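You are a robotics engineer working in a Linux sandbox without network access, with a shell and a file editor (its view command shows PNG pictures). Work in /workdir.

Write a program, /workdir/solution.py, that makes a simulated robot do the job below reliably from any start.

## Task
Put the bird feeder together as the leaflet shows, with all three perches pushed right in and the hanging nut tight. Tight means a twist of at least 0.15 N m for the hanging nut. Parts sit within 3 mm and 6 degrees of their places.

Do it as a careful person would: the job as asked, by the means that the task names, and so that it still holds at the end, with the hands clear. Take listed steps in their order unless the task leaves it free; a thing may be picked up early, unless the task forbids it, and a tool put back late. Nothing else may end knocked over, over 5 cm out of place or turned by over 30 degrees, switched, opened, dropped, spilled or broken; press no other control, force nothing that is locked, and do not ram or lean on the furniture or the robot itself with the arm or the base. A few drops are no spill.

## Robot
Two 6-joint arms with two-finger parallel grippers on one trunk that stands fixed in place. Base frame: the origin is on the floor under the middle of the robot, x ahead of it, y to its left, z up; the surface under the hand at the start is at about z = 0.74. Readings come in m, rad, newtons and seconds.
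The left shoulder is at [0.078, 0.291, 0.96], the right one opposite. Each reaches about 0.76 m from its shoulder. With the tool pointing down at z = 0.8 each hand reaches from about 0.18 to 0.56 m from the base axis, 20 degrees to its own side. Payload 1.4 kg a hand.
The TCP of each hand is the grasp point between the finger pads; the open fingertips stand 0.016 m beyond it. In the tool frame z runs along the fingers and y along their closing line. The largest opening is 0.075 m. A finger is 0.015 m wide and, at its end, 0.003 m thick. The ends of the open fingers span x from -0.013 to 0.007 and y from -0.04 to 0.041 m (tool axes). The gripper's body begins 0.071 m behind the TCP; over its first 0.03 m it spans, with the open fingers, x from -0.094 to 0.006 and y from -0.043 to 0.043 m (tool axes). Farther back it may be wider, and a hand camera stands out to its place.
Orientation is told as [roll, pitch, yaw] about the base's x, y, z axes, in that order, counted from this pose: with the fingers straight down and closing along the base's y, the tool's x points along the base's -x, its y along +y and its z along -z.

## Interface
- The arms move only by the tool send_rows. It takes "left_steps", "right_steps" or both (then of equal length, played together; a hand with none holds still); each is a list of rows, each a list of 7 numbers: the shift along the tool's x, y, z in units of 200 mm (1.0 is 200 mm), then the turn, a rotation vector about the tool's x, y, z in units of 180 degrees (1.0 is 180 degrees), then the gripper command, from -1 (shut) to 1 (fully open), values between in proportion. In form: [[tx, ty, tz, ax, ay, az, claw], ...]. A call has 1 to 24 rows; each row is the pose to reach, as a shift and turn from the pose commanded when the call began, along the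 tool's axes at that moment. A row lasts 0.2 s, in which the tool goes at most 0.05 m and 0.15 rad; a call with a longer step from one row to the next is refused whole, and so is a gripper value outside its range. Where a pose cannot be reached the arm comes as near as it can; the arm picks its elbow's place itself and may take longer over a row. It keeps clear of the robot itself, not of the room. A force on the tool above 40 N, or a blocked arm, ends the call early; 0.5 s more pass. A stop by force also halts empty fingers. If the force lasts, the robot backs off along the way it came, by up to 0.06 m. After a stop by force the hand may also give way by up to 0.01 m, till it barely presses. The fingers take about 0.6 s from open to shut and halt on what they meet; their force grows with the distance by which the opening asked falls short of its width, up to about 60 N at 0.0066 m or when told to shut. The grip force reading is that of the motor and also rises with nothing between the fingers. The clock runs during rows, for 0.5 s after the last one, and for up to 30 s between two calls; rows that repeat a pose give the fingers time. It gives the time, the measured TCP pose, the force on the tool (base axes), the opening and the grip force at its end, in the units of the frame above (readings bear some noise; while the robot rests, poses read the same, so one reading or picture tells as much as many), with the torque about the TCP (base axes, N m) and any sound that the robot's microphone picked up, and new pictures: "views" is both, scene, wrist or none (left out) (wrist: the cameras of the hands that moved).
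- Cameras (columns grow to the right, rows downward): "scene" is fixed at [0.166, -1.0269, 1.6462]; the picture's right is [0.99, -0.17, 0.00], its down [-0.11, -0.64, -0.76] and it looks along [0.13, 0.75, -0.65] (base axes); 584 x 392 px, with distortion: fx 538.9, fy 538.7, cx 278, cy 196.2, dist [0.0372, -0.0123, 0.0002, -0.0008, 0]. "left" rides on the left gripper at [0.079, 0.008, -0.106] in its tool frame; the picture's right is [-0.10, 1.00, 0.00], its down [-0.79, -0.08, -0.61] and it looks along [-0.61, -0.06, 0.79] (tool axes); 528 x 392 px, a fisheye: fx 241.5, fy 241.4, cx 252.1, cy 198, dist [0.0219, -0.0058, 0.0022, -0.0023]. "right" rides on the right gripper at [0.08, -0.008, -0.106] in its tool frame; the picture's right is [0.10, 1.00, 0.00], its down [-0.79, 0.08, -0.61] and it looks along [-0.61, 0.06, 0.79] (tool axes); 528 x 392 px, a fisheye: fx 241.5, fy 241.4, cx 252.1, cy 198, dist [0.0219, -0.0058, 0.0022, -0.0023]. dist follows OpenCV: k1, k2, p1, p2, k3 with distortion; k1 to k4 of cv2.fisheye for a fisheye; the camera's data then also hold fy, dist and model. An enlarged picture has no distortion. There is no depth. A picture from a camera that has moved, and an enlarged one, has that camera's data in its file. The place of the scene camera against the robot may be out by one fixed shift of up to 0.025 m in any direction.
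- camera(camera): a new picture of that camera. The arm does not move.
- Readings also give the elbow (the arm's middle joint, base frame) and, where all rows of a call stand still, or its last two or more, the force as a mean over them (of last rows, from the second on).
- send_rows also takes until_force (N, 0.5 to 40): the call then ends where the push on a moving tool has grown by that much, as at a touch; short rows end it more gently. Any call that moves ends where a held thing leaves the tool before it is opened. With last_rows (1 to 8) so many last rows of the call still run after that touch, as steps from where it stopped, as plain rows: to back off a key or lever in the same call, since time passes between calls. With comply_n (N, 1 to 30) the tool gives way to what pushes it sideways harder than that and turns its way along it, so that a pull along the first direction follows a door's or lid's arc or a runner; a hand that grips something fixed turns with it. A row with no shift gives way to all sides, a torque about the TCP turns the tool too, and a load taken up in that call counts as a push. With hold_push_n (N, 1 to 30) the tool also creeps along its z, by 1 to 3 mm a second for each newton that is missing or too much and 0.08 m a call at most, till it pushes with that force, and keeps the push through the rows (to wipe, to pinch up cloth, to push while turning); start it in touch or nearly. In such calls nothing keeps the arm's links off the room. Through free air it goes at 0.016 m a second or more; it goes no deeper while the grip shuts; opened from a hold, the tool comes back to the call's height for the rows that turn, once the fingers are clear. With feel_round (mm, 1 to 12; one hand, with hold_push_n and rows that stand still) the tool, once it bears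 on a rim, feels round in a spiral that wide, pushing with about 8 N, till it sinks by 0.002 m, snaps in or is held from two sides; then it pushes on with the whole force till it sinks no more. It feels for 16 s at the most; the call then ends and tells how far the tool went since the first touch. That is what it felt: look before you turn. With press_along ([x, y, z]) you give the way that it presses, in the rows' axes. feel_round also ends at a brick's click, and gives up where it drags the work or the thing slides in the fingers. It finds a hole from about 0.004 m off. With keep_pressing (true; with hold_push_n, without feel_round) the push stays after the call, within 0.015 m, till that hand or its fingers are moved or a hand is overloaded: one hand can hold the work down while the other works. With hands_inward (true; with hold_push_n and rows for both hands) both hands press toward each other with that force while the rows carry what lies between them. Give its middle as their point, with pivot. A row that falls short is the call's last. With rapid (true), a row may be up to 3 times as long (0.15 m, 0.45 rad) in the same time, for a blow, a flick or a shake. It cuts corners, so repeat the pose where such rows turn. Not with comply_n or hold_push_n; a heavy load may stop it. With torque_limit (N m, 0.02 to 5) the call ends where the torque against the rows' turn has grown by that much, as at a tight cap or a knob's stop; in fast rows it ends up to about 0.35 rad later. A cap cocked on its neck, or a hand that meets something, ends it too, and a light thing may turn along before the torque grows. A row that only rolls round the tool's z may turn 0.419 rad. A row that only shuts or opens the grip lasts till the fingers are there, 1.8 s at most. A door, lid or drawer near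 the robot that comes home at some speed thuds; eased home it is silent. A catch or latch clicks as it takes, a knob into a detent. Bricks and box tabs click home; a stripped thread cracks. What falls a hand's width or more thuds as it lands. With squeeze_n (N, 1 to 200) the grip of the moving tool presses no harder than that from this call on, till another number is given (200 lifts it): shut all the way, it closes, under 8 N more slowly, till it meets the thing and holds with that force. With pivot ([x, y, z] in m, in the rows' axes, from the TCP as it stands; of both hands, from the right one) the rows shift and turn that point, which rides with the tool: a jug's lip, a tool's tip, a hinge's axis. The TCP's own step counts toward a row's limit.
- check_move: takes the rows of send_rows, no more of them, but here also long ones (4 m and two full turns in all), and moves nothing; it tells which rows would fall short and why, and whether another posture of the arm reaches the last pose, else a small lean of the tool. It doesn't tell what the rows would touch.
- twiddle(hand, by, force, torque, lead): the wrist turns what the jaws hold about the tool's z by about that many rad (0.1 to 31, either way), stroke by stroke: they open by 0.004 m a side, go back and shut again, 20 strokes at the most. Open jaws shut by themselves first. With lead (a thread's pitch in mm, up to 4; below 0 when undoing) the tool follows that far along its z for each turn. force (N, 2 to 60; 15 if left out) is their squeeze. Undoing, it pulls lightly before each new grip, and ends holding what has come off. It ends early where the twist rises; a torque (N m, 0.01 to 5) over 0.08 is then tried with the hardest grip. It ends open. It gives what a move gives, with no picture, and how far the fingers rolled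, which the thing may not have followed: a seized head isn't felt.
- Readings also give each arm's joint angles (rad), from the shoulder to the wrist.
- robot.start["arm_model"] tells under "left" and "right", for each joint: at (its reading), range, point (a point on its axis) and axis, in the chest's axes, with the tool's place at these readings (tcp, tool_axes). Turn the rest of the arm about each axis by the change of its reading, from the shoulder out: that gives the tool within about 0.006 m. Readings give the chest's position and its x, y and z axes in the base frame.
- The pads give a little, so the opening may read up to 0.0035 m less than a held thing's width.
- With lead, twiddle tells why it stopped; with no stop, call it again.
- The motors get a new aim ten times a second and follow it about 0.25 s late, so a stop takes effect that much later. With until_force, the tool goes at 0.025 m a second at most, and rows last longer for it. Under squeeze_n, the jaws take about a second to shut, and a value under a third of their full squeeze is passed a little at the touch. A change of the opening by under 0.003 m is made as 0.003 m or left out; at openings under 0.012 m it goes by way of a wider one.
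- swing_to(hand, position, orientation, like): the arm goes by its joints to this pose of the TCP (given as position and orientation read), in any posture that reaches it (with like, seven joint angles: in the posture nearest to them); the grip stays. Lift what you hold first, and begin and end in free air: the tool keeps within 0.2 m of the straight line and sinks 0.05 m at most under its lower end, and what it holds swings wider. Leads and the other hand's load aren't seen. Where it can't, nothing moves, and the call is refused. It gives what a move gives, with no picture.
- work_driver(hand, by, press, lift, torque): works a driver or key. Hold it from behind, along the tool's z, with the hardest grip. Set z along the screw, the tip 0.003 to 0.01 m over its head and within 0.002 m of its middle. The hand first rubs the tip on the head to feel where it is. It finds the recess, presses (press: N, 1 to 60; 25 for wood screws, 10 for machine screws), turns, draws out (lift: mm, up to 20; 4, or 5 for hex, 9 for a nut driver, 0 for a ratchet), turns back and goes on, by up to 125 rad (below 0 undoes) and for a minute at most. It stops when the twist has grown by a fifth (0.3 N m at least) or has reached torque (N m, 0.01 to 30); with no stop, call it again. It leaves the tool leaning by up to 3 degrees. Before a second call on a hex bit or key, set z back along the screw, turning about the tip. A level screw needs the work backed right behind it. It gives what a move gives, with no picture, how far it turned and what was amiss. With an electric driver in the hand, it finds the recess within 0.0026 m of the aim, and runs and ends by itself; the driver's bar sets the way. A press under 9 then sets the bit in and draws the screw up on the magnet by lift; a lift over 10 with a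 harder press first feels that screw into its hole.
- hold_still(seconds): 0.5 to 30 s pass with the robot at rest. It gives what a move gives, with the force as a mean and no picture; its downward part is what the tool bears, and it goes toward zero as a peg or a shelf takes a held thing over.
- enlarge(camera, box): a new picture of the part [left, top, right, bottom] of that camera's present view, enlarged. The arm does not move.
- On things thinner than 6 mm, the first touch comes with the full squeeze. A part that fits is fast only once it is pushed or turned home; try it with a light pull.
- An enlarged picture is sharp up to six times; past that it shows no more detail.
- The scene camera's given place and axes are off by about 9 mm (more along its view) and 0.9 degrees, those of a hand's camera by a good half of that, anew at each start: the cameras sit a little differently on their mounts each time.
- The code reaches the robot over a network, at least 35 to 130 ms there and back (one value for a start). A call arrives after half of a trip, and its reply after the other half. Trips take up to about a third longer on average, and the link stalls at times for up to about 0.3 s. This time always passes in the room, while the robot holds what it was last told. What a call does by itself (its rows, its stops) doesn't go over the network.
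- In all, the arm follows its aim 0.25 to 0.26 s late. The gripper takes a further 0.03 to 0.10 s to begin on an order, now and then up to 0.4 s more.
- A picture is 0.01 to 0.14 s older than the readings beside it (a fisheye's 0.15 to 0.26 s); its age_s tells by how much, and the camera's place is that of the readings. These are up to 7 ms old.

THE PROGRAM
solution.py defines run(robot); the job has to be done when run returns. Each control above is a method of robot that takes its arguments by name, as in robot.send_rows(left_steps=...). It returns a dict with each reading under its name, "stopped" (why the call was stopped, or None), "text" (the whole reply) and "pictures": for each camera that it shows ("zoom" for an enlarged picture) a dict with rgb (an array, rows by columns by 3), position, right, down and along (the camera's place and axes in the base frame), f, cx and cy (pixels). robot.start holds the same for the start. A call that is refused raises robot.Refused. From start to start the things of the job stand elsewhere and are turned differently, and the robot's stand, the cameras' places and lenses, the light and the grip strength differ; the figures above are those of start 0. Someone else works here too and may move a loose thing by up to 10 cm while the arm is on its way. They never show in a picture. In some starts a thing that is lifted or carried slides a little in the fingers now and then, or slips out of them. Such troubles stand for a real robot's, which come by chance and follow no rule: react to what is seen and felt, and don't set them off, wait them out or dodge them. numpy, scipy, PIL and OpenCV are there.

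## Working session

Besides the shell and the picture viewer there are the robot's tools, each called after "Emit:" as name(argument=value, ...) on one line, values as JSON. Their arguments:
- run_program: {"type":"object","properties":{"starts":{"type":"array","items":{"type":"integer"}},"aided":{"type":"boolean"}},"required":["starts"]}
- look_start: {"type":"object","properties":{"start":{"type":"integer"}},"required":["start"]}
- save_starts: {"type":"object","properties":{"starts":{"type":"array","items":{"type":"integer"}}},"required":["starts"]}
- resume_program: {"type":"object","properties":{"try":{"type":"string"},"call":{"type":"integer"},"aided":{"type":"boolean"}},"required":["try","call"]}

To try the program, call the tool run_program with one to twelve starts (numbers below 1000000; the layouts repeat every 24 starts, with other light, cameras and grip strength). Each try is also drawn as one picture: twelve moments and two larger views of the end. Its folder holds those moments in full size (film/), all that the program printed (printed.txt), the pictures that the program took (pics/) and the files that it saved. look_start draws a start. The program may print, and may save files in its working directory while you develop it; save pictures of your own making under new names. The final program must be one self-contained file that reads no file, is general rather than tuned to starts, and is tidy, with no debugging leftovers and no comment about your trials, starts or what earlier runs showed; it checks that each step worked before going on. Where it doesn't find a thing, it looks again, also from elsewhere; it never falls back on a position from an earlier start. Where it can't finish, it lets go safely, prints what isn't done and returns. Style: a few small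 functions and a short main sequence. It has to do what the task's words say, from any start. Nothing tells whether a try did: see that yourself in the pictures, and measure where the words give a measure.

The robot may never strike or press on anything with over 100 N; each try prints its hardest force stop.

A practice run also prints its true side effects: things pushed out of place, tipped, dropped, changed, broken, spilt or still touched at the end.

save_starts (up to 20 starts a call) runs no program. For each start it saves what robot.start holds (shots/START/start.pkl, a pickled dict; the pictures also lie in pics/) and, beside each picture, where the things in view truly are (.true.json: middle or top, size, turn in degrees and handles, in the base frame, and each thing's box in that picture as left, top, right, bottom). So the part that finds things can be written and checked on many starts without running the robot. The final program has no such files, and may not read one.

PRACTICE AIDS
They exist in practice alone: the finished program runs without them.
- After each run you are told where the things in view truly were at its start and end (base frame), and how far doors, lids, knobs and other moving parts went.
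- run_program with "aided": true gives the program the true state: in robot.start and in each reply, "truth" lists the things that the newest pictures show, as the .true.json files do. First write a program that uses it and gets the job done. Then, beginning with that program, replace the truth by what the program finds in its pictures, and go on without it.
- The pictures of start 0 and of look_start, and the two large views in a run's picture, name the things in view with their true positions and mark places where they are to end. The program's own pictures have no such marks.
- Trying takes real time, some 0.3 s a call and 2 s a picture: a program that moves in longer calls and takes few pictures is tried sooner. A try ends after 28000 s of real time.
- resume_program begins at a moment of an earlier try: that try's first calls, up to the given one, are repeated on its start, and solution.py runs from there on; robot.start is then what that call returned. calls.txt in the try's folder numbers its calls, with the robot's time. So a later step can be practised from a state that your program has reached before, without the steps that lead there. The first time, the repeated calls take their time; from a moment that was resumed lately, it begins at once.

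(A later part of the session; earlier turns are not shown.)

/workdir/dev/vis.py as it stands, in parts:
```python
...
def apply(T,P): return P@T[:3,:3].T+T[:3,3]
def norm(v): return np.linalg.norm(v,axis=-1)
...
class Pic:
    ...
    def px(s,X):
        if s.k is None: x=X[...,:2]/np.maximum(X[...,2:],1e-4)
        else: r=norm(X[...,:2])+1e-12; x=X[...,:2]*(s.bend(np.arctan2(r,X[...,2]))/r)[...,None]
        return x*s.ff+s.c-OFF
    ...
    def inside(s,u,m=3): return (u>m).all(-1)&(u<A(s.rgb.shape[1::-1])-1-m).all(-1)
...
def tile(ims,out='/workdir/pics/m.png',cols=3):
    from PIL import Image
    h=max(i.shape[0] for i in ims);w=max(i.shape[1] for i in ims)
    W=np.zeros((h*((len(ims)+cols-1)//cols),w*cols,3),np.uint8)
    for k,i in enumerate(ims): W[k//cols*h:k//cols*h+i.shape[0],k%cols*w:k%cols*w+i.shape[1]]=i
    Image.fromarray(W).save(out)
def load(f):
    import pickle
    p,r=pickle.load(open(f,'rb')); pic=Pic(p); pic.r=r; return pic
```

View /workdir/pics/m.png

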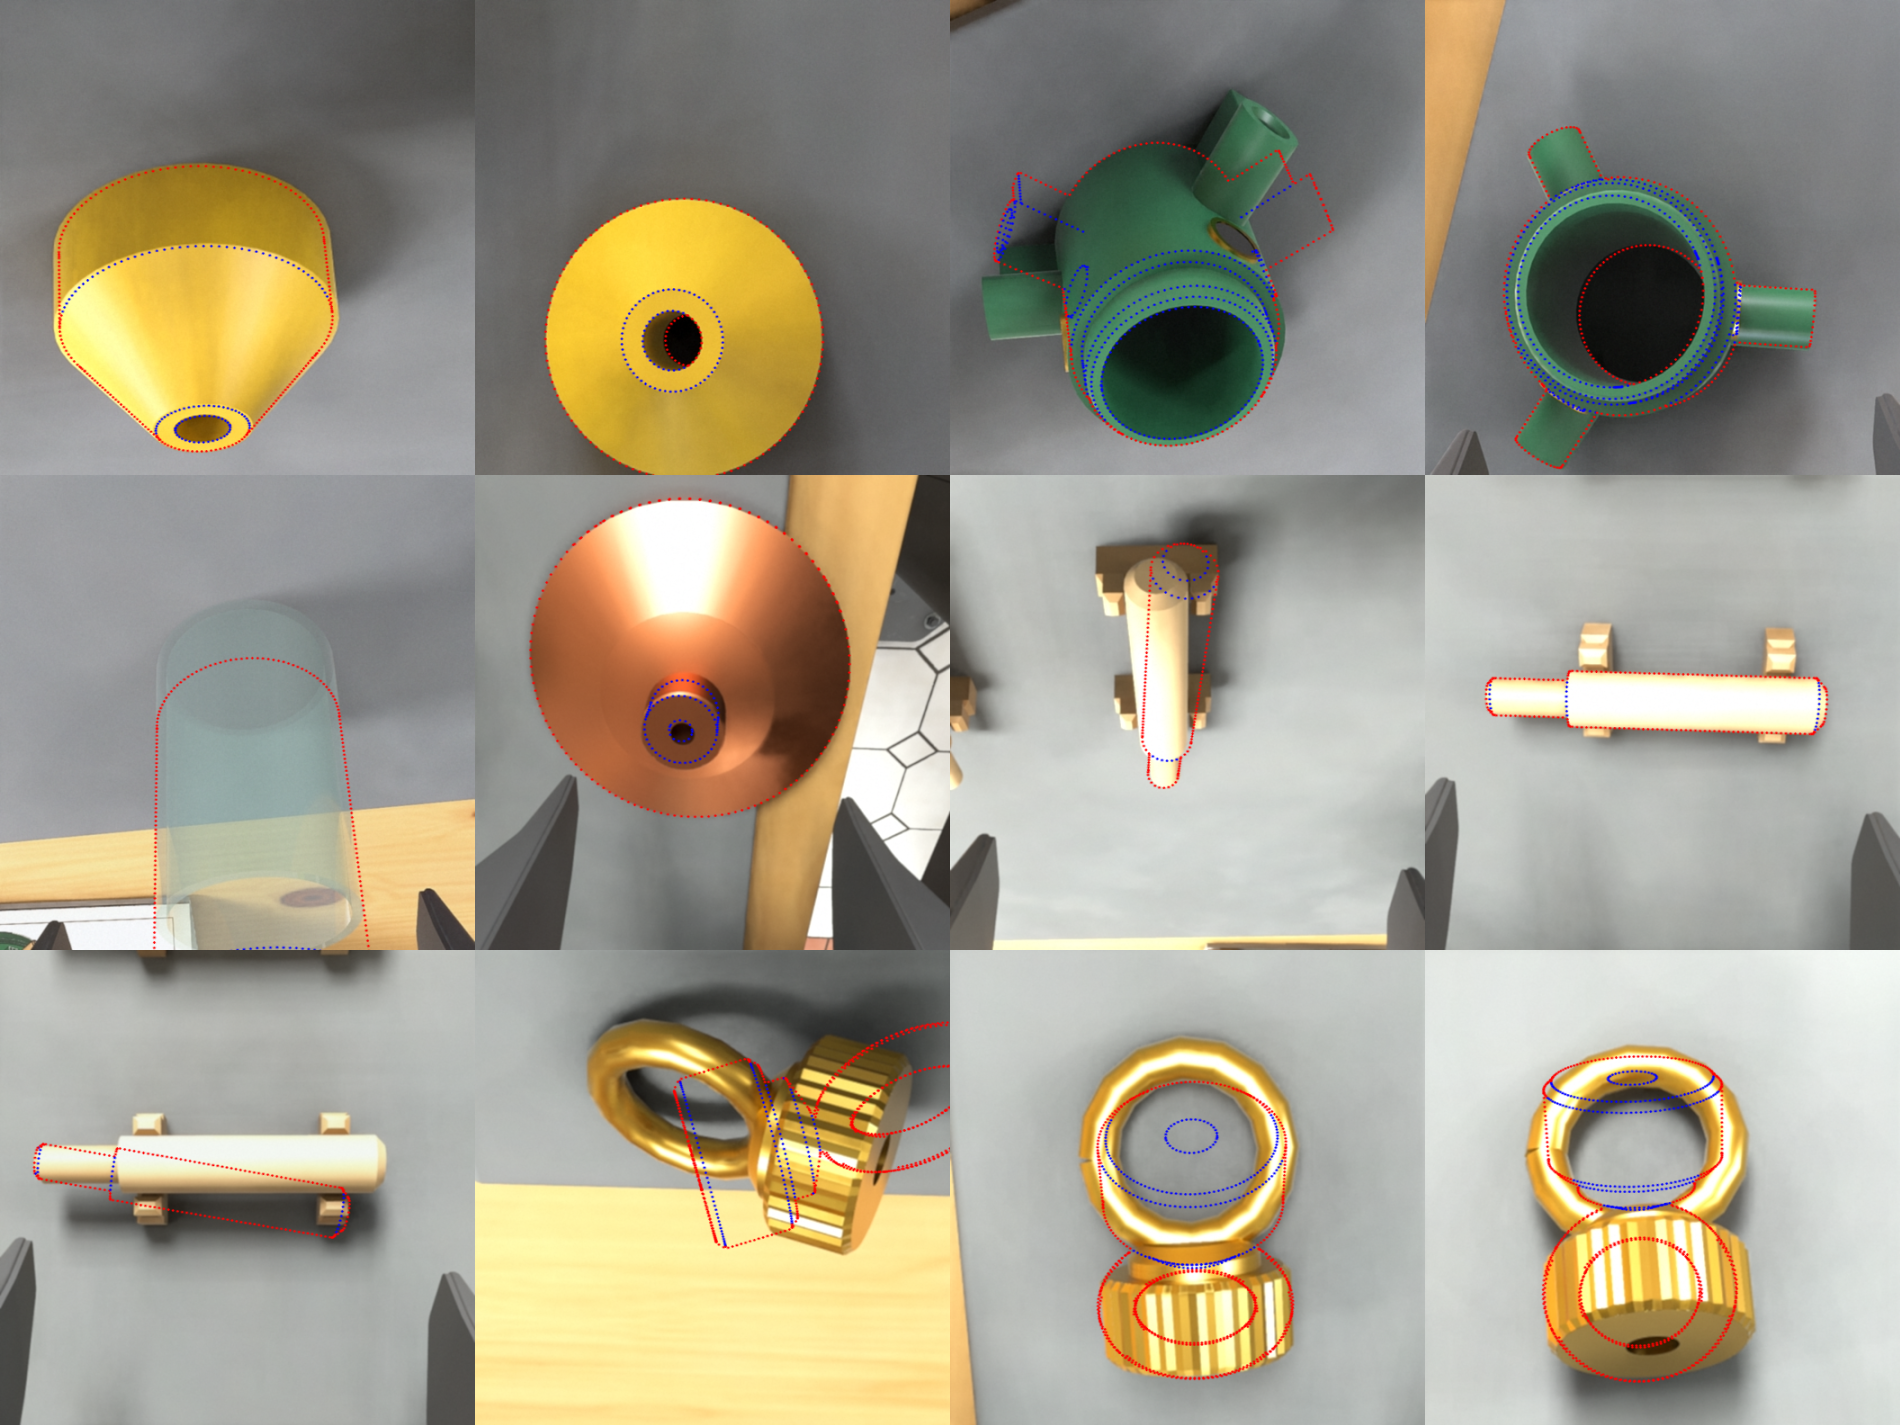

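```bash
cd /workdir; cat > /tmp/p.py <<'E'
import sys,pickle,glob,time,json; sys.path.insert(0,'/workdir/dev')
from shapes import *
np.set_printoptions(precision=3,suppress=True,linewidth=200)
ims=[]
def line(im,p,a,b,col):
    P=A(a)+(A(b)-A(a))*np.linspace(0,1,30)[:,None]; u=p.px(apply(inv(p.T),P))
    cv2.polylines(im,[np.round(u*16).astype(np.int32)],False,col,1,cv2.LINE_AA,4)
for s in (0,5,2,4):
    st=pickle.load(open(f'shots/{s}/start.pkl','rb')); p=Pic(st['pictures']['scene']); im=p.rgb.copy()
    for z in (.866,.816):
        c=[(-.13,-.42,z),(.15,-.42,z),(.15,.42,z),(-.13,.42,z)]
        for i in range(4): line(im,p,c[i],c[i-1],(255,0,0))
    line(im,p,(.2,-.56,.88),(.9,-.56,.88),(0,0,255))
    ims.append(im)
tile(ims,cols=2)
# colours
D={}
for s in range(24):
    st=pickle.load(open(f'shots/{s}/start.pkl','rb'))
    for h in ('left','right'):
        p=Pic(st['pictures'][h]); x=np.log(cv2.GaussianBlur(p.rgb.astype(np.float32),(0,0),.8)+12)
        f=np.dstack([x.mean(2),x[...,1]-x[...,0],x[...,:2].mean(2)-x[...,2]])
        th=json.load(open(f'shots/{s}/pics/000_{h}.true.json'))['things']
        bx=[t for t in th if 'board' in t['name']]
        if not bx: continue
        g=A(bx[0]['centre'])+np.random.uniform(-1,1,(2000,3))*[.14,.35,0]; u=p.px(apply(inv(p.T),g)).astype(int); u=u[p.inside(u)&(u[:,1]<170)]
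        if len(u)<300: continue
        ref=np.median(f[u[:,1],u[:,0]],0); D.setdefault('ref',[]).append(ref)
        for t in th:
            if 'size' not in t or 'board' in t['name'] or 'leaf' in t['name'] or 'bean' in t['name']: continue
            l,tp,r,b=t['box']
            if b>185 or l<30 or r>490 or tp<0 or r-l<8: continue
            c=f[tp:b,l:r].reshape(-1,3)-ref; d=norm(c[:,1:]); c=c[d>np.percentile(d,60)]
            D.setdefault(t['name'],[]).append(np.median(c,0))
        g=A(bx[0]['centre'])+np.random.uniform(-1,1,(200,3))*[.1,.02,0]+[0,.46*(1 if h=='left' else -1),-.01]; u=p.px(apply(inv(p.T),g)).astype(int); u=u[p.inside(u)&(u[:,1]<170)]
        if len(u)>50: D.setdefault('wood',[]).append(np.median(f[u[:,1],u[:,0]],0)-ref)
for k,v in D.items(): print(k,len(v),*np.percentile(v,[5,50,95],axis=0))
E
python3 /tmp/p.py
```

```text
Traceback (most recent call last):
  File "/tmp/p.py", line 31, in <module>
    l,tp,r,b=t['box']
             ~^^^^^^^
KeyError: 'box'
```

View /workdir/pics/m.png

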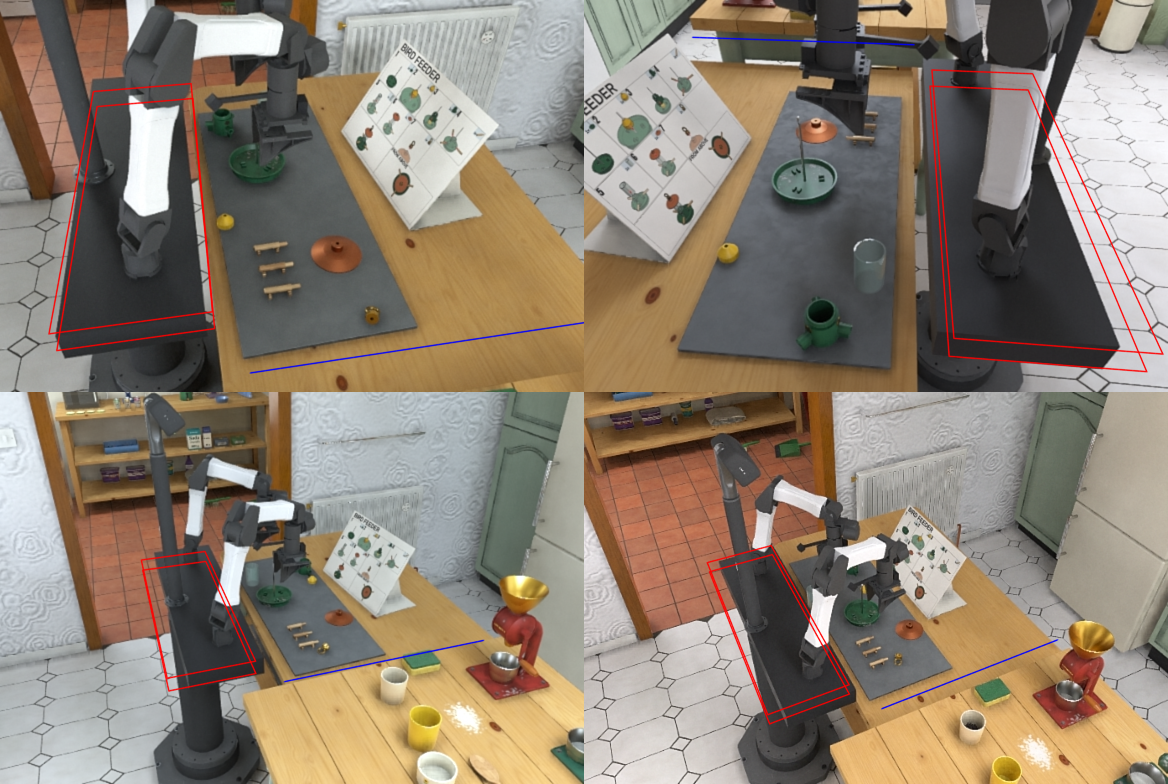

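```bash
cd /workdir; ls; ls dev runs; wc -l dev/*.py; cat dev/kin.py
```

```text
dev
mont.py
pics
runs
shots
solution.py
start0
dev:
__pycache__
kin.py
mot.py
shapes.py
vis.py

runs:
003_start1
004_start1
005_start8
006_start1
006_start8
007_start1
007_start8
   60 dev/kin.py
   58 dev/mot.py
   75 dev/shapes.py
  175 dev/vis.py
  368 total
import numpy as np
from scipy.spatial.transform import Rotation as Rot
A=np.array
UP=A([0,0,1.])
DOWN_AXES=np.diag([-1.,1,-1])
def unit(v): return v/np.linalg.norm(v)
def rot(v): return Rot.from_rotvec(v).as_matrix()
def logrot(R): return Rot.from_matrix(R).as_rotvec()
def pose(R=np.eye(3),p=(0,0,0)):
    T=np.eye(4);T[:3,:3]=R;T[:3,3]=p;return T
inv=np.linalg.inv
def wrap(a): return (a+np.pi)%(2*np.pi)-np.pi
def tool(p,yaw=0,tilt=0,roll=0):
    "tilt>0: camera rises over the grasp point"
    return pose(rot(UP*yaw)@DOWN_AXES@rot(A([0,tilt,0]))@rot(A([roll,0,0])),p)
def read_pose(r,h): return pose(Rot.from_euler('xyz',r[h+'_orientation']).as_matrix()@DOWN_AXES,r[h+'_position'])
class Model:
    def __init__(s,start,h):
        m=start['arm_model'][h]; k=[0,1,3,4,5,6]
        C=A(start['chest axes']).T; c=A(start['chest position'])
        s.at=A(m['at'])[k]; s.lim=A(m['range'])[k]
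        s.pt=A(m['point'])[k]@C.T+c; s.ax=A([unit(a) for a in A(m['axis'])[k]@C.T])
        s.T0=pose(Rot.from_matrix(C@A(m['tool_axes']).T).as_matrix(),C@A(m['tcp'])+c)
        # wrist centre
        t=np.linalg.lstsq(np.c_[s.ax[4],-s.ax[5]],s.pt[5]-s.pt[4],rcond=None)[0]
        s.W=s.pt[4]+t[0]*s.ax[4]
        s.Wt=(inv(s.T0)@np.r_[s.W,1])[:3]
        s.n=s.ax[1]; s.r=np.cross(s.n,UP)
        s.P=[A([(p-s.pt[0])@s.r,p[2]]) for p in (s.pt[1],s.pt[2],s.pt[3],s.W)]
    def frames(s,q):
        T=np.eye(4);out=[]
        for a,p,d in zip(s.ax,s.pt,q-s.at):
            R=rot(a*d);T=T@pose(R,p-R@p);out.append(T)
        return out
    def fk(s,q): return s.frames(q)[-1]@s.T0
    def ik(s,T):
        W=T[:3,:3]@s.Wt+T[:3,3]; d=W-s.pt[0]
        turn=np.arctan2(d[:2]@s.n[:2],d[:2]@s.r[:2])
        R1=rot(UP*turn); R=R1.T@T[:3,:3]@s.T0[:3,:3].T
        a6=R@s.ax[5]; a5=np.cross(s.n,a6)
        if np.linalg.norm(a5)<1e-6: return None
        a5=unit(a5)*np.sign(np.cross(s.n,s.ax[5])@s.ax[4])
        def ang(ax,u,v):
            u=u-ax*(u@ax); v=v-ax*(v@ax); return np.arctan2(np.cross(u,v)@ax,u@v)
        pitch=ang(s.n,s.ax[4],a5); R4=rot(s.n*pitch)
        d5=ang(s.ax[4],s.ax[5],R4.T@a6); R6=(R4@rot(s.ax[4]*d5)).T@R
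        d6=logrot(R6)@s.ax[5]
        S,E,J,W0=[complex(*p) for p in s.P]
        Jn=complex(np.hypot(*d[:2]),W[2])-(W0-J)*np.exp(-1j*pitch)
        a,b,c=abs(E-S),abs(J-E),abs(Jn-S)
        if c>=a+b or c<=abs(a-b): return None
        En=S+(Jn-S)/c*a*np.exp(1j*np.arccos((a*a+c*c-b*b)/(2*a*c)))
        d2=-np.angle((En-S)/(E-S)); d3=-np.angle((Jn-En)/(J-E))-d2
        q=s.at+A([turn*s.ax[0][2],d2,d3,pitch-d2-d3,d5,d6])
        mid=s.lim.mean(1)
        return mid+wrap(q-mid)
    def margin(s,T):
        q=s.ik(T)
        if q is None: return -1
        return min((q-s.lim[:,0]).min(),(s.lim[:,1]-q).min())
```

```bash
cd /workdir; cat dev/mot.py dev/vis.py dev/shapes.py
```

```text
from kin import *
import time,pickle,os
from PIL import Image
np.set_printoptions(precision=4,suppress=True,linewidth=200)
K6=[0,1,3,4,5,6]
class Bot:
    def __init__(s,robot,start=None):
        s.robot=robot; s.r=dict(robot.start); s.claw={'left':1.,'right':1.}
        st=robot.start if 'arm_model' in robot.start else pickle.load(open('/workdir/shots/0/start.pkl','rb'))
        s.m={h:Model(st,h) for h in s.claw}; s.log=[]
    def T(s,h): return read_pose(s.r,h)
    def q(s,h): return A(s.r[h+'_joint angles'])[K6]
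    def rows(s,h,Ts,base=None,**k):
        B=inv(s.T(h) if base is None else base)
        out=[]
        for T in Ts:
            D=B@T; out.append([*(D[:3,3]/.2),*(logrot(D[:3,:3])/np.pi),s.claw[h]])
        r=s.robot.send_rows(**{h+'_steps':[[float(x) for x in o] for o in out]},**k); s.r.update(r); return r
    def line(s,h,G,step=.035,**k):
        T=s.T(h); w=logrot(G[:3,:3]@T[:3,:3].T); d=G[:3,3]-T[:3,3]
        n=int(max(np.linalg.norm(d)/step,np.linalg.norm(w)/.13))+1
        return s.rows(h,[pose(rot(w*t)@T[:3,:3],T[:3,3]+d*t) for t in np.arange(1,n+1)/n],**k)
    def err(s,h,G):
        T=s.T(h); return np.r_[(T[:3,3]-G[:3,3])*1000,np.degrees(logrot(T[:3,:3]@G[:3,:3].T))].round(1)
    def go(s,h,G,n=2,v=True):
        for i in range(n):
            r=s.line(h,G)
            if v: print('go',h,i,s.err(h,G),'F',r[h+'_force'],r['stopped'],r['time'])
    def grip(s,h,c,**k):
        s.claw[h]=c; return s.rows(h,[s.T(h)]*2,**k)
    def cam(s,h,name):
        p=s.robot.camera(camera=h)['pictures'][h]; s.save(p,name); return p
    def save(s,p,name):
        Image.fromarray(p['rgb']).save(name+'.png'); pickle.dump((p,{k:v for k,v in s.r.items() if k!='pictures'}),open(name+'.pkl','wb'))
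    def zoom(s,h,P,size,name):
        c=s.robot.camera(camera=h)['pictures'][h]
        u=project(c,A([P]))[0]; w=size*c['f']/np.linalg.norm(A(P)-c['position'])/2
        box=[int(max(0,u[0]-w*1.33)),int(max(0,u[1]-w)),int(min(c['rgb'].shape[1],u[0]+w*1.33)),int(min(392,u[1]+w))]
        r=s.robot.enlarge(camera=h,box=box); p=r['pictures']['zoom']; s.save(p,name); print(name,box,r['text'],{k:v for k,v in p.items() if k!='rgb'}); return p
def project(c,P):
    X=(P-c['position'])@A([c['right'],c['down'],c['along']]).T
    if c.get('model')=='fisheye':
        r=np.hypot(X[:,0],X[:,1])+1e-12; th=np.arctan2(r,X[:,2]); k=c['dist']
        d=th*(1+k[0]*th**2+k[1]*th**4+k[2]*th**6+k[3]*th**8); x=X[:,:2]*(d/r)[:,None]
    else: x=X[:,:2]/X[:,2:]
    return x*[c['f'],c.get('fy',c['f'])]+[c['cx'],c['cy']]
def zoomat(b,h,P,size,name,c=None):
    if c is None: c=b.robot.camera(camera=h)['pictures'][h]
    u=project(c,A([P]))[0]; w=size*c['f']/np.linalg.norm(A(P)-c['position'])/2
    box=[int(max(0,u[0]-w)),int(max(0,u[1]-w)),int(min(c['rgb'].shape[1],u[0]+w)),int(min(392,u[1]+w))]
    r=b.robot.enlarge(camera=h,box=box); p=r['pictures']['zoom']; b.save(p,name); print(name,box,p['f']); return p
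def truth(robot):
    D={}
    for t in robot.start['truth']:
        D.setdefault(t['name'].split()[-1],[]).append(t)
    return D
def view(P,yaw,tilt,at=(0.02,0,0.045)):
    T=tool([0,0,0],yaw,tilt); T[:3,3]=A(P)-T[:3,:3]@A(at); return T
from kin import *
import cv2
from scipy.spatial import ConvexHull
MM=1e-3
def apply(T,P): return P@T[:3,:3].T+T[:3,3]
def norm(v): return np.linalg.norm(v,axis=-1)
def units(v): return v/(norm(v)[...,None]+1e-12)

class Lathe:
    "solid of revolution; outline (r,z) in mm, counter-clockwise"
    def __init__(s,outline,T=np.eye(4),mute=()):
        s.T,s.Ti=T,inv(T); s.a=A(outline,float)*MM; s.b=np.roll(s.a,-1,0)
        s.n=units(s.b-s.a)[:,::-1]*[1,-1]; s.mute=mute
        s.real=(s.a[:,0]+s.b[:,0])>0
    def edges(s,eye,gap):
        eye=apply(s.Ti,eye); rho,phi=np.hypot(*eye[:2]),np.arctan2(eye[1],eye[0]); out=[]
        for i,(a,b,n) in enumerate(zip(s.a,s.b,s.n)):
            m=s.n[i-1]
            if a[0]>0 and i not in s.mute:
                k=int(np.clip(round(a[0]*6.3/gap),12,120)); t=phi+(np.arange(k)+.5)*2*np.pi/k
                r=np.c_[np.cos(t),np.sin(t),0*t]; o=unit(n+m)
                out.append((r*a[0]+UP*a[1],np.cross(UP,r),r*o[0]+UP*o[1],np.full(k,n@m<.9)))
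            if s.real[i] and abs(n[0])>1e-3:
                c=(a[0]-n[1]*(eye[2]-a[1])/n[0])/(rho+1e-9)
                if abs(c)<1:
                    k=int(norm(b-a)/gap+.6); p=a+(b-a)*(np.arange(k)[:,None]+.5)/max(k,1)
                    for t in (phi+np.arccos(c),phi-np.arccos(c)):
                        r=A([np.cos(t),np.sin(t),0]); one=np.ones((k,1))
                        out.append((p[:,:1]*r+p[:,1:]*UP,one*(r*-n[1]+UP*n[0]),one*(r*n[0]+UP*n[1]),np.ones(k,bool)))
        P,t,o,sharp=map(np.concatenate,zip(*out)); R=s.T[:3,:3].T
        return apply(s.T,P),t@R,o@R,sharp
    def hit(s,eye,D):
        "first hit along eye+t*D"
        p=apply(s.Ti,eye); d=D@s.T[:3,:3]; a,b,n=s.a[s.real],s.b[s.real],s.n[s.real]
        nr,nz=n.T; k=(a*n).sum(1)-nz*p[2]; m=nz*d[:,2:]
        dd,pd,pp=(d[:,:2]**2).sum(1)[:,None],(d[:,:2]@p[:2])[:,None],p[:2]@p[:2]
        disc=k*k*dd+2*k*m*pd+m*m*pp-nr*nr*(pp*dd-pd*pd)
        best=np.full(len(D),np.inf)
        with np.errstate(all='ignore'):
            for sg in (1,-1):
                t=(-nr*nr*pd-k*m+sg*nr*np.sqrt(disc))/(nr*nr*dd-m*m)
                r=np.sqrt(pp+2*t*pd+t*t*dd)-a[:,0]; z=p[2]+t*d[:,2:]-a[:,1]
                u=z*nr-r*nz
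                ok=(t>0)&(u>=0)&(u<=norm(b-a))&(abs(r*nr+z*nz)<1e-6)
                best=np.minimum(best,np.where(ok,t,np.inf).min(1))
        return best

class Hull:
    "convex solid; corners in mm"
    def __init__(s,corners,T=np.eye(4)):
        s.V=apply(T,A(corners,float)*MM); h=ConvexHull(s.V); s.eq=h.equations; s.lines=[]
        for i,(f,nb) in enumerate(zip(h.simplices,h.neighbors)):
            for j,o in enumerate(nb):
                c=s.eq[i,:3]@s.eq[o,:3]
                if o>i and c<.9999: s.lines.append((*s.V[np.delete(f,j)],unit(s.eq[i,:3]+s.eq[o,:3]),c<.85))
    def edges(s,eye,gap):
        out=[]
        for a,b,o,sharp in s.lines:
            k=int(norm(b-a)/gap+.6); one=np.ones((k,1))
            out.append((a+(b-a)*(np.arange(k)[:,None]+.5)/max(k,1),one*unit(b-a),one*o,np.full(k,sharp)))
        return tuple(map(np.concatenate,zip(*out)))
    def hit(s,eye,D):
        m=D@s.eq[:,:3].T
        with np.errstate(all='ignore'): t=-(s.eq[:,:3]@eye+s.eq[:,3])/m
        near,far=np.where(m<0,t,-np.inf).max(1),np.where(m>0,t,np.inf).min(1)
        return np.where((near<far)&(near>0),near,np.inf)

def box(x,y,z): return [(a,b,c) for a in x for b in y for c in z]
def spin(a): return pose(rot(UP*a))
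def hit(solids,T,eye,D):
    e,d=apply(inv(T),eye),D@T[:3,:3]
    return np.min([s.hit(e,d) for s in solids],0)

class Pic:
    def __init__(s,p):
        s.p=p; s.rgb=p['rgb']; s.f=p['f']; s.c=A([p['cx'],p['cy']]); s.k=p['dist'] if p.get('model')=='fisheye' else None
        s.T=pose(Rot.from_matrix(A([p['right'],p['down'],p['along']]).T).as_matrix(),p['position'])
        s.ff=A([p['f'],p.get('fy',p['f'])])
        x=np.log(cv2.GaussianBlur(s.rgb.astype(np.float32),(0,0),.8)+12)
        s.feat=np.dstack([x.mean(2),2.5*(x[...,1]-x[...,0]),2*(x[...,:2].mean(2)-x[...,2])])
    def bend(s,th): return th*(1+s.k[0]*th**2+s.k[1]*th**4+s.k[2]*th**6+s.k[3]*th**8)
    def px(s,X):
        if s.k is None: x=X[...,:2]/np.maximum(X[...,2:],1e-4)
        else: r=norm(X[...,:2])+1e-12; x=X[...,:2]*(s.bend(np.arctan2(r,X[...,2]))/r)[...,None]
        return x*s.ff+s.c-OFF
    def ray(s,u):
        x=(A(u,float)+OFF-s.c)/s.ff
        if s.k is None: return units(np.concatenate([x,np.ones_like(x[...,:1])],-1))
        r=norm(x)[...,None]+1e-12; g=np.linspace(0,1.7,200); th=np.interp(r,s.bend(g),g)
        return np.concatenate([x/r*np.sin(th),np.cos(th)],-1)
    def inside(s,u,m=3): return (u>m).all(-1)&(u<A(s.rgb.shape[1::-1])-1-m).all(-1)
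    def sample(s,u): return cv2.remap(s.feat,u[...,0].astype(np.float32),u[...,1].astype(np.float32),cv2.INTER_LINEAR,borderMode=cv2.BORDER_REPLICATE)
OFF=0.5

def model_edges(solids,T,eye,gap,blockers=(),margin=.0):
    "visible edge points (part frame), tangents, side (+-1 on the outline)"
    e=apply(inv(T),eye)
    P,t,o,sharp=map(np.concatenate,zip(*[s.edges(e,gap) for s in solids]))
    I=np.eye(4)
    keep=hit(solids,I,e,P+o*.12*MM-e)>.9995
    idx=np.flatnonzero(keep); P,t,sharp=P[keep],t[keep],sharp[keep]
    n=units(np.cross(P-e,t)); 
    free=[np.isinf(hit(solids,I,e,P+sg*n*.35*MM-e)) for sg in (1,-1)]
    side=free[0].astype(int)-free[1]
    keep=(sharp|(side!=0))&(norm(np.cross(units(P-e),t))>.15)
    for sol,B in blockers:
        for sg in ((-1,0,1) if margin else (0,)):
            keep&=hit(sol,B,eye,apply(T,P+sg*n*margin)-eye)>1
    n=n*np.where(side<0,-1,1)[:,None]
    return P[keep],n[keep],side[keep]!=0,idx[keep]

def search(pic,X,N,outline,reach,hue):
    "X points, N sideways directions (camera frame) -> pixel normals, candidates' offsets and strengths"
    u=pic.px(X); n=units(pic.px(X+N*1e-4)-u)
    # true normal of the edge in the picture
    t=units(pic.px(X+units(np.cross(N,X))*1e-4)-u); m=t[:,::-1]*[1,-1]; n=m*np.sign((m*n).sum(1))[:,None]
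    s=np.arange(-reach-2,reach+2.01,.5 if reach<8 else 1.); ds=s[1]-s[0]
    U=u[:,None]+n[:,None]*s[None,:,None]
    F=sum(pic.sample(U+t[:,None]*k) for k in (-1.5,0,1.5))/3
    k=int(round(1/ds)); G=(F[:,2*k:]-F[:,:-2*k])/2; s=s[k:-k]
    g=norm(G)
    if hue is not None:
        c=-(G[...,1:]@hue)
        g=np.where(outline[:,None],np.sqrt(.25*G[...,0]**2+np.maximum(c,0)**2)*np.where(c>0,1,.5),g)
    peak=(g[:,1:-1]>g[:,:-2])&(g[:,1:-1]>=g[:,2:])
    with np.errstate(all='ignore'): off=np.where(peak,.5*(g[:,:-2]-g[:,2:])/(g[:,:-2]-2*g[:,1:-1]+g[:,2:]),0)
    return u,n,s[1:-1]+off*ds,np.where(peak,g[:,1:-1],0)

def match(pic,X,N,outline,reach,hue):
    u,n,s,g=search(pic,X,N,outline,reach,hue)
    sc=g/(g+.06)*np.exp(-.5*(s/(reach*.7))**2)
    j=sc.argmax(1); i=np.arange(len(j)); g=g[i,j]
    w=g*g/(g*g+.02**2)*pic.inside(u)
    return u+n*s[i,j][:,None],n,w

def nudge(T,d,about=None):
    c=T[:3,3] if about is None else about; R=rot(d[3:])
    return pose(R,c-R@c+d[:3])@T
def diff(T,B): return np.r_[T[:3,3]-B[:3,3],logrot(T[:3,:3]@B[:3,:3].T)]

def fit1(pic,solids,T,hue,sig=(.02,.1),reaches=(24,16,10,6,4,3,2),blockers=(),gap=None,C=None):
    "pose of one part, in the frame in which the camera stands at C"
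    C=pic.T if C is None else C; Ci=inv(C); T0=T.copy(); W=np.diag(1/np.repeat(sig,3)**2)
    gap=gap or max(norm(T[:3,3]-C[:3,3])/pic.f*6,.8*MM)
    for reach in reaches:
        P,N,out,_=model_edges(solids,T,C[:3,3],gap,blockers)
        M=Ci@T; q,n,w0=match(pic,apply(M,P),N@M[:3,:3].T,out,reach,hue)
        w0=w0*np.where(out,1,.3 if reach>6 else 1)
        for it in range(4):
            X=apply(T,P); Xc=apply(Ci,X); u=pic.px(Xc); r=((u-q)*n).sum(1)
            g=np.stack([((pic.px(Xc+Ci[:3,a]*1e-5)-u)*n).sum(1)/1e-5 for a in range(3)],1)
            J=np.c_[g,np.cross(X-T[:3,3],g)]; sc=max(.5,reach*(.5 if it==0 else .2))
            w=w0/(1+(r/sc)**2)/sc**2*.1
            H=J.T@(J*w[:,None])+W
            T=nudge(T,-np.linalg.solve(H,J.T@(w*r)+W@diff(T,T0)))
    vis=pic.inside(u)
    return T,H-W,((abs(r)<1)*w0)[vis].mean()

def draw(pic,items,scale=1,C=None,img=None):
    C=pic.T if C is None else C
    im=cv2.resize(pic.rgb,None,fx=scale,fy=scale,interpolation=cv2.INTER_CUBIC) if img is None else img
    for solids,T in items:
        P,N,out,_=model_edges(solids,T,C[:3,3],max(norm(T[:3,3]-C[:3,3])/pic.f*5,.3*MM))
        for u,o in zip(pic.px(apply(inv(C)@T,P)),out):
            if np.abs(u).max()<5000: cv2.circle(im,tuple(np.round(((u+.5)*scale-.5)*16).astype(int)),12,(255,0,0) if o else (0,0,255),-1,cv2.LINE_AA,4)
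    return im
def tile(ims,out='/workdir/pics/m.png',cols=3):
    from PIL import Image
    h=max(i.shape[0] for i in ims);w=max(i.shape[1] for i in ims)
    W=np.zeros((h*((len(ims)+cols-1)//cols),w*cols,3),np.uint8)
    for k,i in enumerate(ims): W[k//cols*h:k//cols*h+i.shape[0],k%cols*w:k%cols*w+i.shape[1]]=i
    Image.fromarray(W).save(out)
def load(f):
    import pickle
    p,r=pickle.load(open(f,'rb')); pic=Pic(p); pic.r=r; return pic
from vis import *
from scipy.spatial import cKDTree
THIRDS=[0,2*np.pi/3,4*np.pi/3]
ALONG_X=pose(rot(A([0,np.pi/2,0])))
def lift(z): return pose(p=(0,0,z*MM))
DEF=dict(
dish=dict(rb=66,ro=72.8,ri=68.5,h=22,fl=8,rf=64,lip=3,rl=70,rod=3,top=182,l0=30,l1=43,li=3.2,lo=8.2,lh=18,lc=3,lm=5.7,le=1),
cone=dict(r=18,h1=12,rt=6,h=27,rh=3.5),
collar=dict(r=26.5,h1=48,rs=23.8,h2=57,rc=22.5,h=59,ri=20,sz=27,sr=7,sl=45,sh=4.1,sc=5,f1=41,ft=2,pz=40,pr=6),
tube=dict(r=27.5,ri=24.5,h=85),
roof=dict(r=55,e=1.5,r1=26,h1=16,rk=11,h2=21,h=33,rh=3.5),
perch=dict(r=6,rt=4,lt=18,L=74,c1=1,c2=2),
nut=dict(r=11,h=11,c=1,rn=7.5,hn=14,R=10.5,t=2.5,z=29,rh=3),
)
HUE=dict(dish=(1,0),collar=(1,0),cone=(-.2,1),tube=(.9,-.3),roof=(-.9,.4),perch=(-.6,.8),nut=(-.4,.9))
HUE={k:A(v) for k,v in HUE.items()}
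class NS:
    def __init__(s,d): s.__dict__.update(d)
def shape(name,par=None):
    p=NS(par or DEF[name])
    if name=='dish':
        S=[Lathe([(0,0),(p.rb,0),(p.rl,p.h-p.lip),(p.ro,p.h-p.lip),(p.ro,p.h),(p.ri,p.h),(p.rf,p.fl),(0,p.fl)]),
           Lathe([(0,p.fl),(p.rod,p.fl),(p.rod,p.top-1.5),(p.rod-1.2,p.top),(0,p.top)])]
        for a in THIRDS:
            for sg in (1,-1):
                S.append(Hull(box((p.l0,p.l1),(sg*p.li,sg*p.lo),(p.fl,p.lh-p.lc))+box((p.l0+p.le,p.l1-p.le),(sg*p.lm,),(p.lh,)),spin(a)))
        return S
    if name=='cone': return [Lathe([(p.rh,0),(p.r,0),(p.r,p.h1),(p.rt,p.h),(p.rh,p.h)])]
    if name=='collar':
        S=[Lathe([(p.ri,0),(p.r,0),(p.r,p.h1),(p.rs,p.h1),(p.rs,p.h2),(p.rc,p.h),(p.ri,p.h)])]
        for a in THIRDS:
            S.append(Lathe([(0,p.r-2),(p.sr,p.r-2),(p.sr,p.sl),(p.sc,p.sl),(p.sh,p.sl-1),(p.sh,p.r),(0,p.r)],spin(a)@lift(p.sz)@ALONG_X))
            S.append(Hull(box((p.r-1,p.f1),(-p.ft,p.ft),(0,p.sz-p.sr+1)),spin(a)))
            S.append(Lathe([(0,p.r-1),(p.pr,p.r-1),(p.pr,p.r+.6),(0,p.r+.6)],spin(a)@lift(p.pz)@ALONG_X))
        return S
    if name=='tube': return [Lathe([(p.ri,0),(p.r,0),(p.r,p.h),(p.ri,p.h)])]
    if name=='roof': return [Lathe([(p.rh,0),(p.r,0),(p.r,p.e),(p.r1,p.h1),(p.rk,p.h2),(p.rk,p.h),(p.rh,p.h)])]
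    if name=='perch': return [Lathe([(0,0),(p.rt-p.c1,0),(p.rt,p.c1),(p.rt,p.lt),(p.r,p.lt),(p.r,p.L-p.c2),(p.r-p.c2,p.L),(0,p.L)])]
    if name=='nut':
        t=np.arange(16)*np.pi/8
        return [Lathe([(p.rh,0),(p.r-p.c,0),(p.r,p.c),(p.r,p.h-p.c),(p.r-p.c,p.h),(p.rn,p.h),(p.rn,p.hn),(p.rh,p.hn+2)]),
                Lathe(np.c_[p.R+p.t*np.cos(t),p.t*np.sin(t)],lift(p.z)@ALONG_X)]
def shapefit(name,pics,Ts,free,par,rounds=(6,4,3,2,2,2)):
    "joint fit of shape numbers and one pose per picture"
    par=dict(par); par0=dict(par); Ts=list(Ts); nf=len(free)
    for reach in rounds:
        H=np.zeros((nf+6*len(pics),)*2); g=np.zeros(len(H)); S=shape(name,par); rs=[]
        Sd=[shape(name,{**par,k:par[k]+1e-4}) for k in free]
        for i,(pic,T) in enumerate(zip(pics,Ts)):
            C=pic.T; M=inv(C)@T; e=inv(M)[:3,3]; gap=max(norm(e)/pic.f*4,.5*MM)*1.00317
            P,N,out,idx=model_edges(S,T,C[:3,3],gap)
            q,n,w=match(pic,apply(M,P),N@M[:3,:3].T,out,reach,HUE[name])
            f=lambda P,T:((pic.px(apply(inv(C)@T,P))-q)*n).sum(1)
            r=f(P,T); J=np.zeros((len(r),nf+6))
            for k,s in enumerate(Sd):
                Q=np.concatenate([x.edges(e,gap)[0] for x in s]); dd,j=cKDTree(Q).query(P)
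                J[:,k]=np.where(dd<1e-6,(f(Q[j],T)-r)/1e-4,0)
            for k in range(6): J[:,nf+k]=(f(P,nudge(T,np.eye(6)[k]*1e-6))-r)/1e-6
            w=w/(1+(r/max(.5,reach*.25))**2); ix=np.r_[:nf,nf+6*i:nf+6*i+6]
            H[np.ix_(ix,ix)]+=J.T@(J*w[:,None])+np.diag([0]*nf+[1e3]*3+[300]*3); g[ix]+=J.T@(w*r); rs.append(np.median(abs(r[w>.05])))
        H[:nf,:nf]+=np.eye(nf)*3
        d=-np.linalg.solve(H,g)
        for k,x in zip(free,d): par[k]+=x
        Ts=[nudge(T,d[nf+6*i:nf+6*i+6]) for i,T in enumerate(Ts)]
    print(name,{k:round(float(v),2) for k,v in par.items()},'sd',np.sqrt(np.diag(inv(H)))[:nf].round(2),'res',np.round(rs,2))
    return par,Ts
def colour_seed(pic,name,T,S):
    "shift T sideways so that its outline covers the part's colour"
    P,_,out,_=model_edges(S,T,pic.T[:3,3],1.5*MM); P=P[P[:,2]<.1]; u=pic.px(apply(inv(pic.T)@T,P))
    c=pic.feat[...,1:]@HUE[name]; c=np.clip((c-np.median(c))/.3,0,1)-.5
    m=np.zeros(c.shape,np.float32); cv2.fillConvexPoly(m,cv2.convexHull(u.astype(np.int32)),1)
    k=np.fft.irfft2(np.fft.rfft2(c,(1200,1200))*np.conj(np.fft.rfft2(m,(1200,1200))),(1200,1200)); k=np.roll(k,(150,150),(0,1))[:300,:300]
    d=A(np.unravel_index(k.argmax(),k.shape))[::-1]-150; u0=u.mean(0)
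    w=np.cross(pic.ray(u0),pic.ray(u0+d))
    return nudge(T,np.r_[0,0,0,pic.T[:3,:3]@w],pic.T[:3,3])
```

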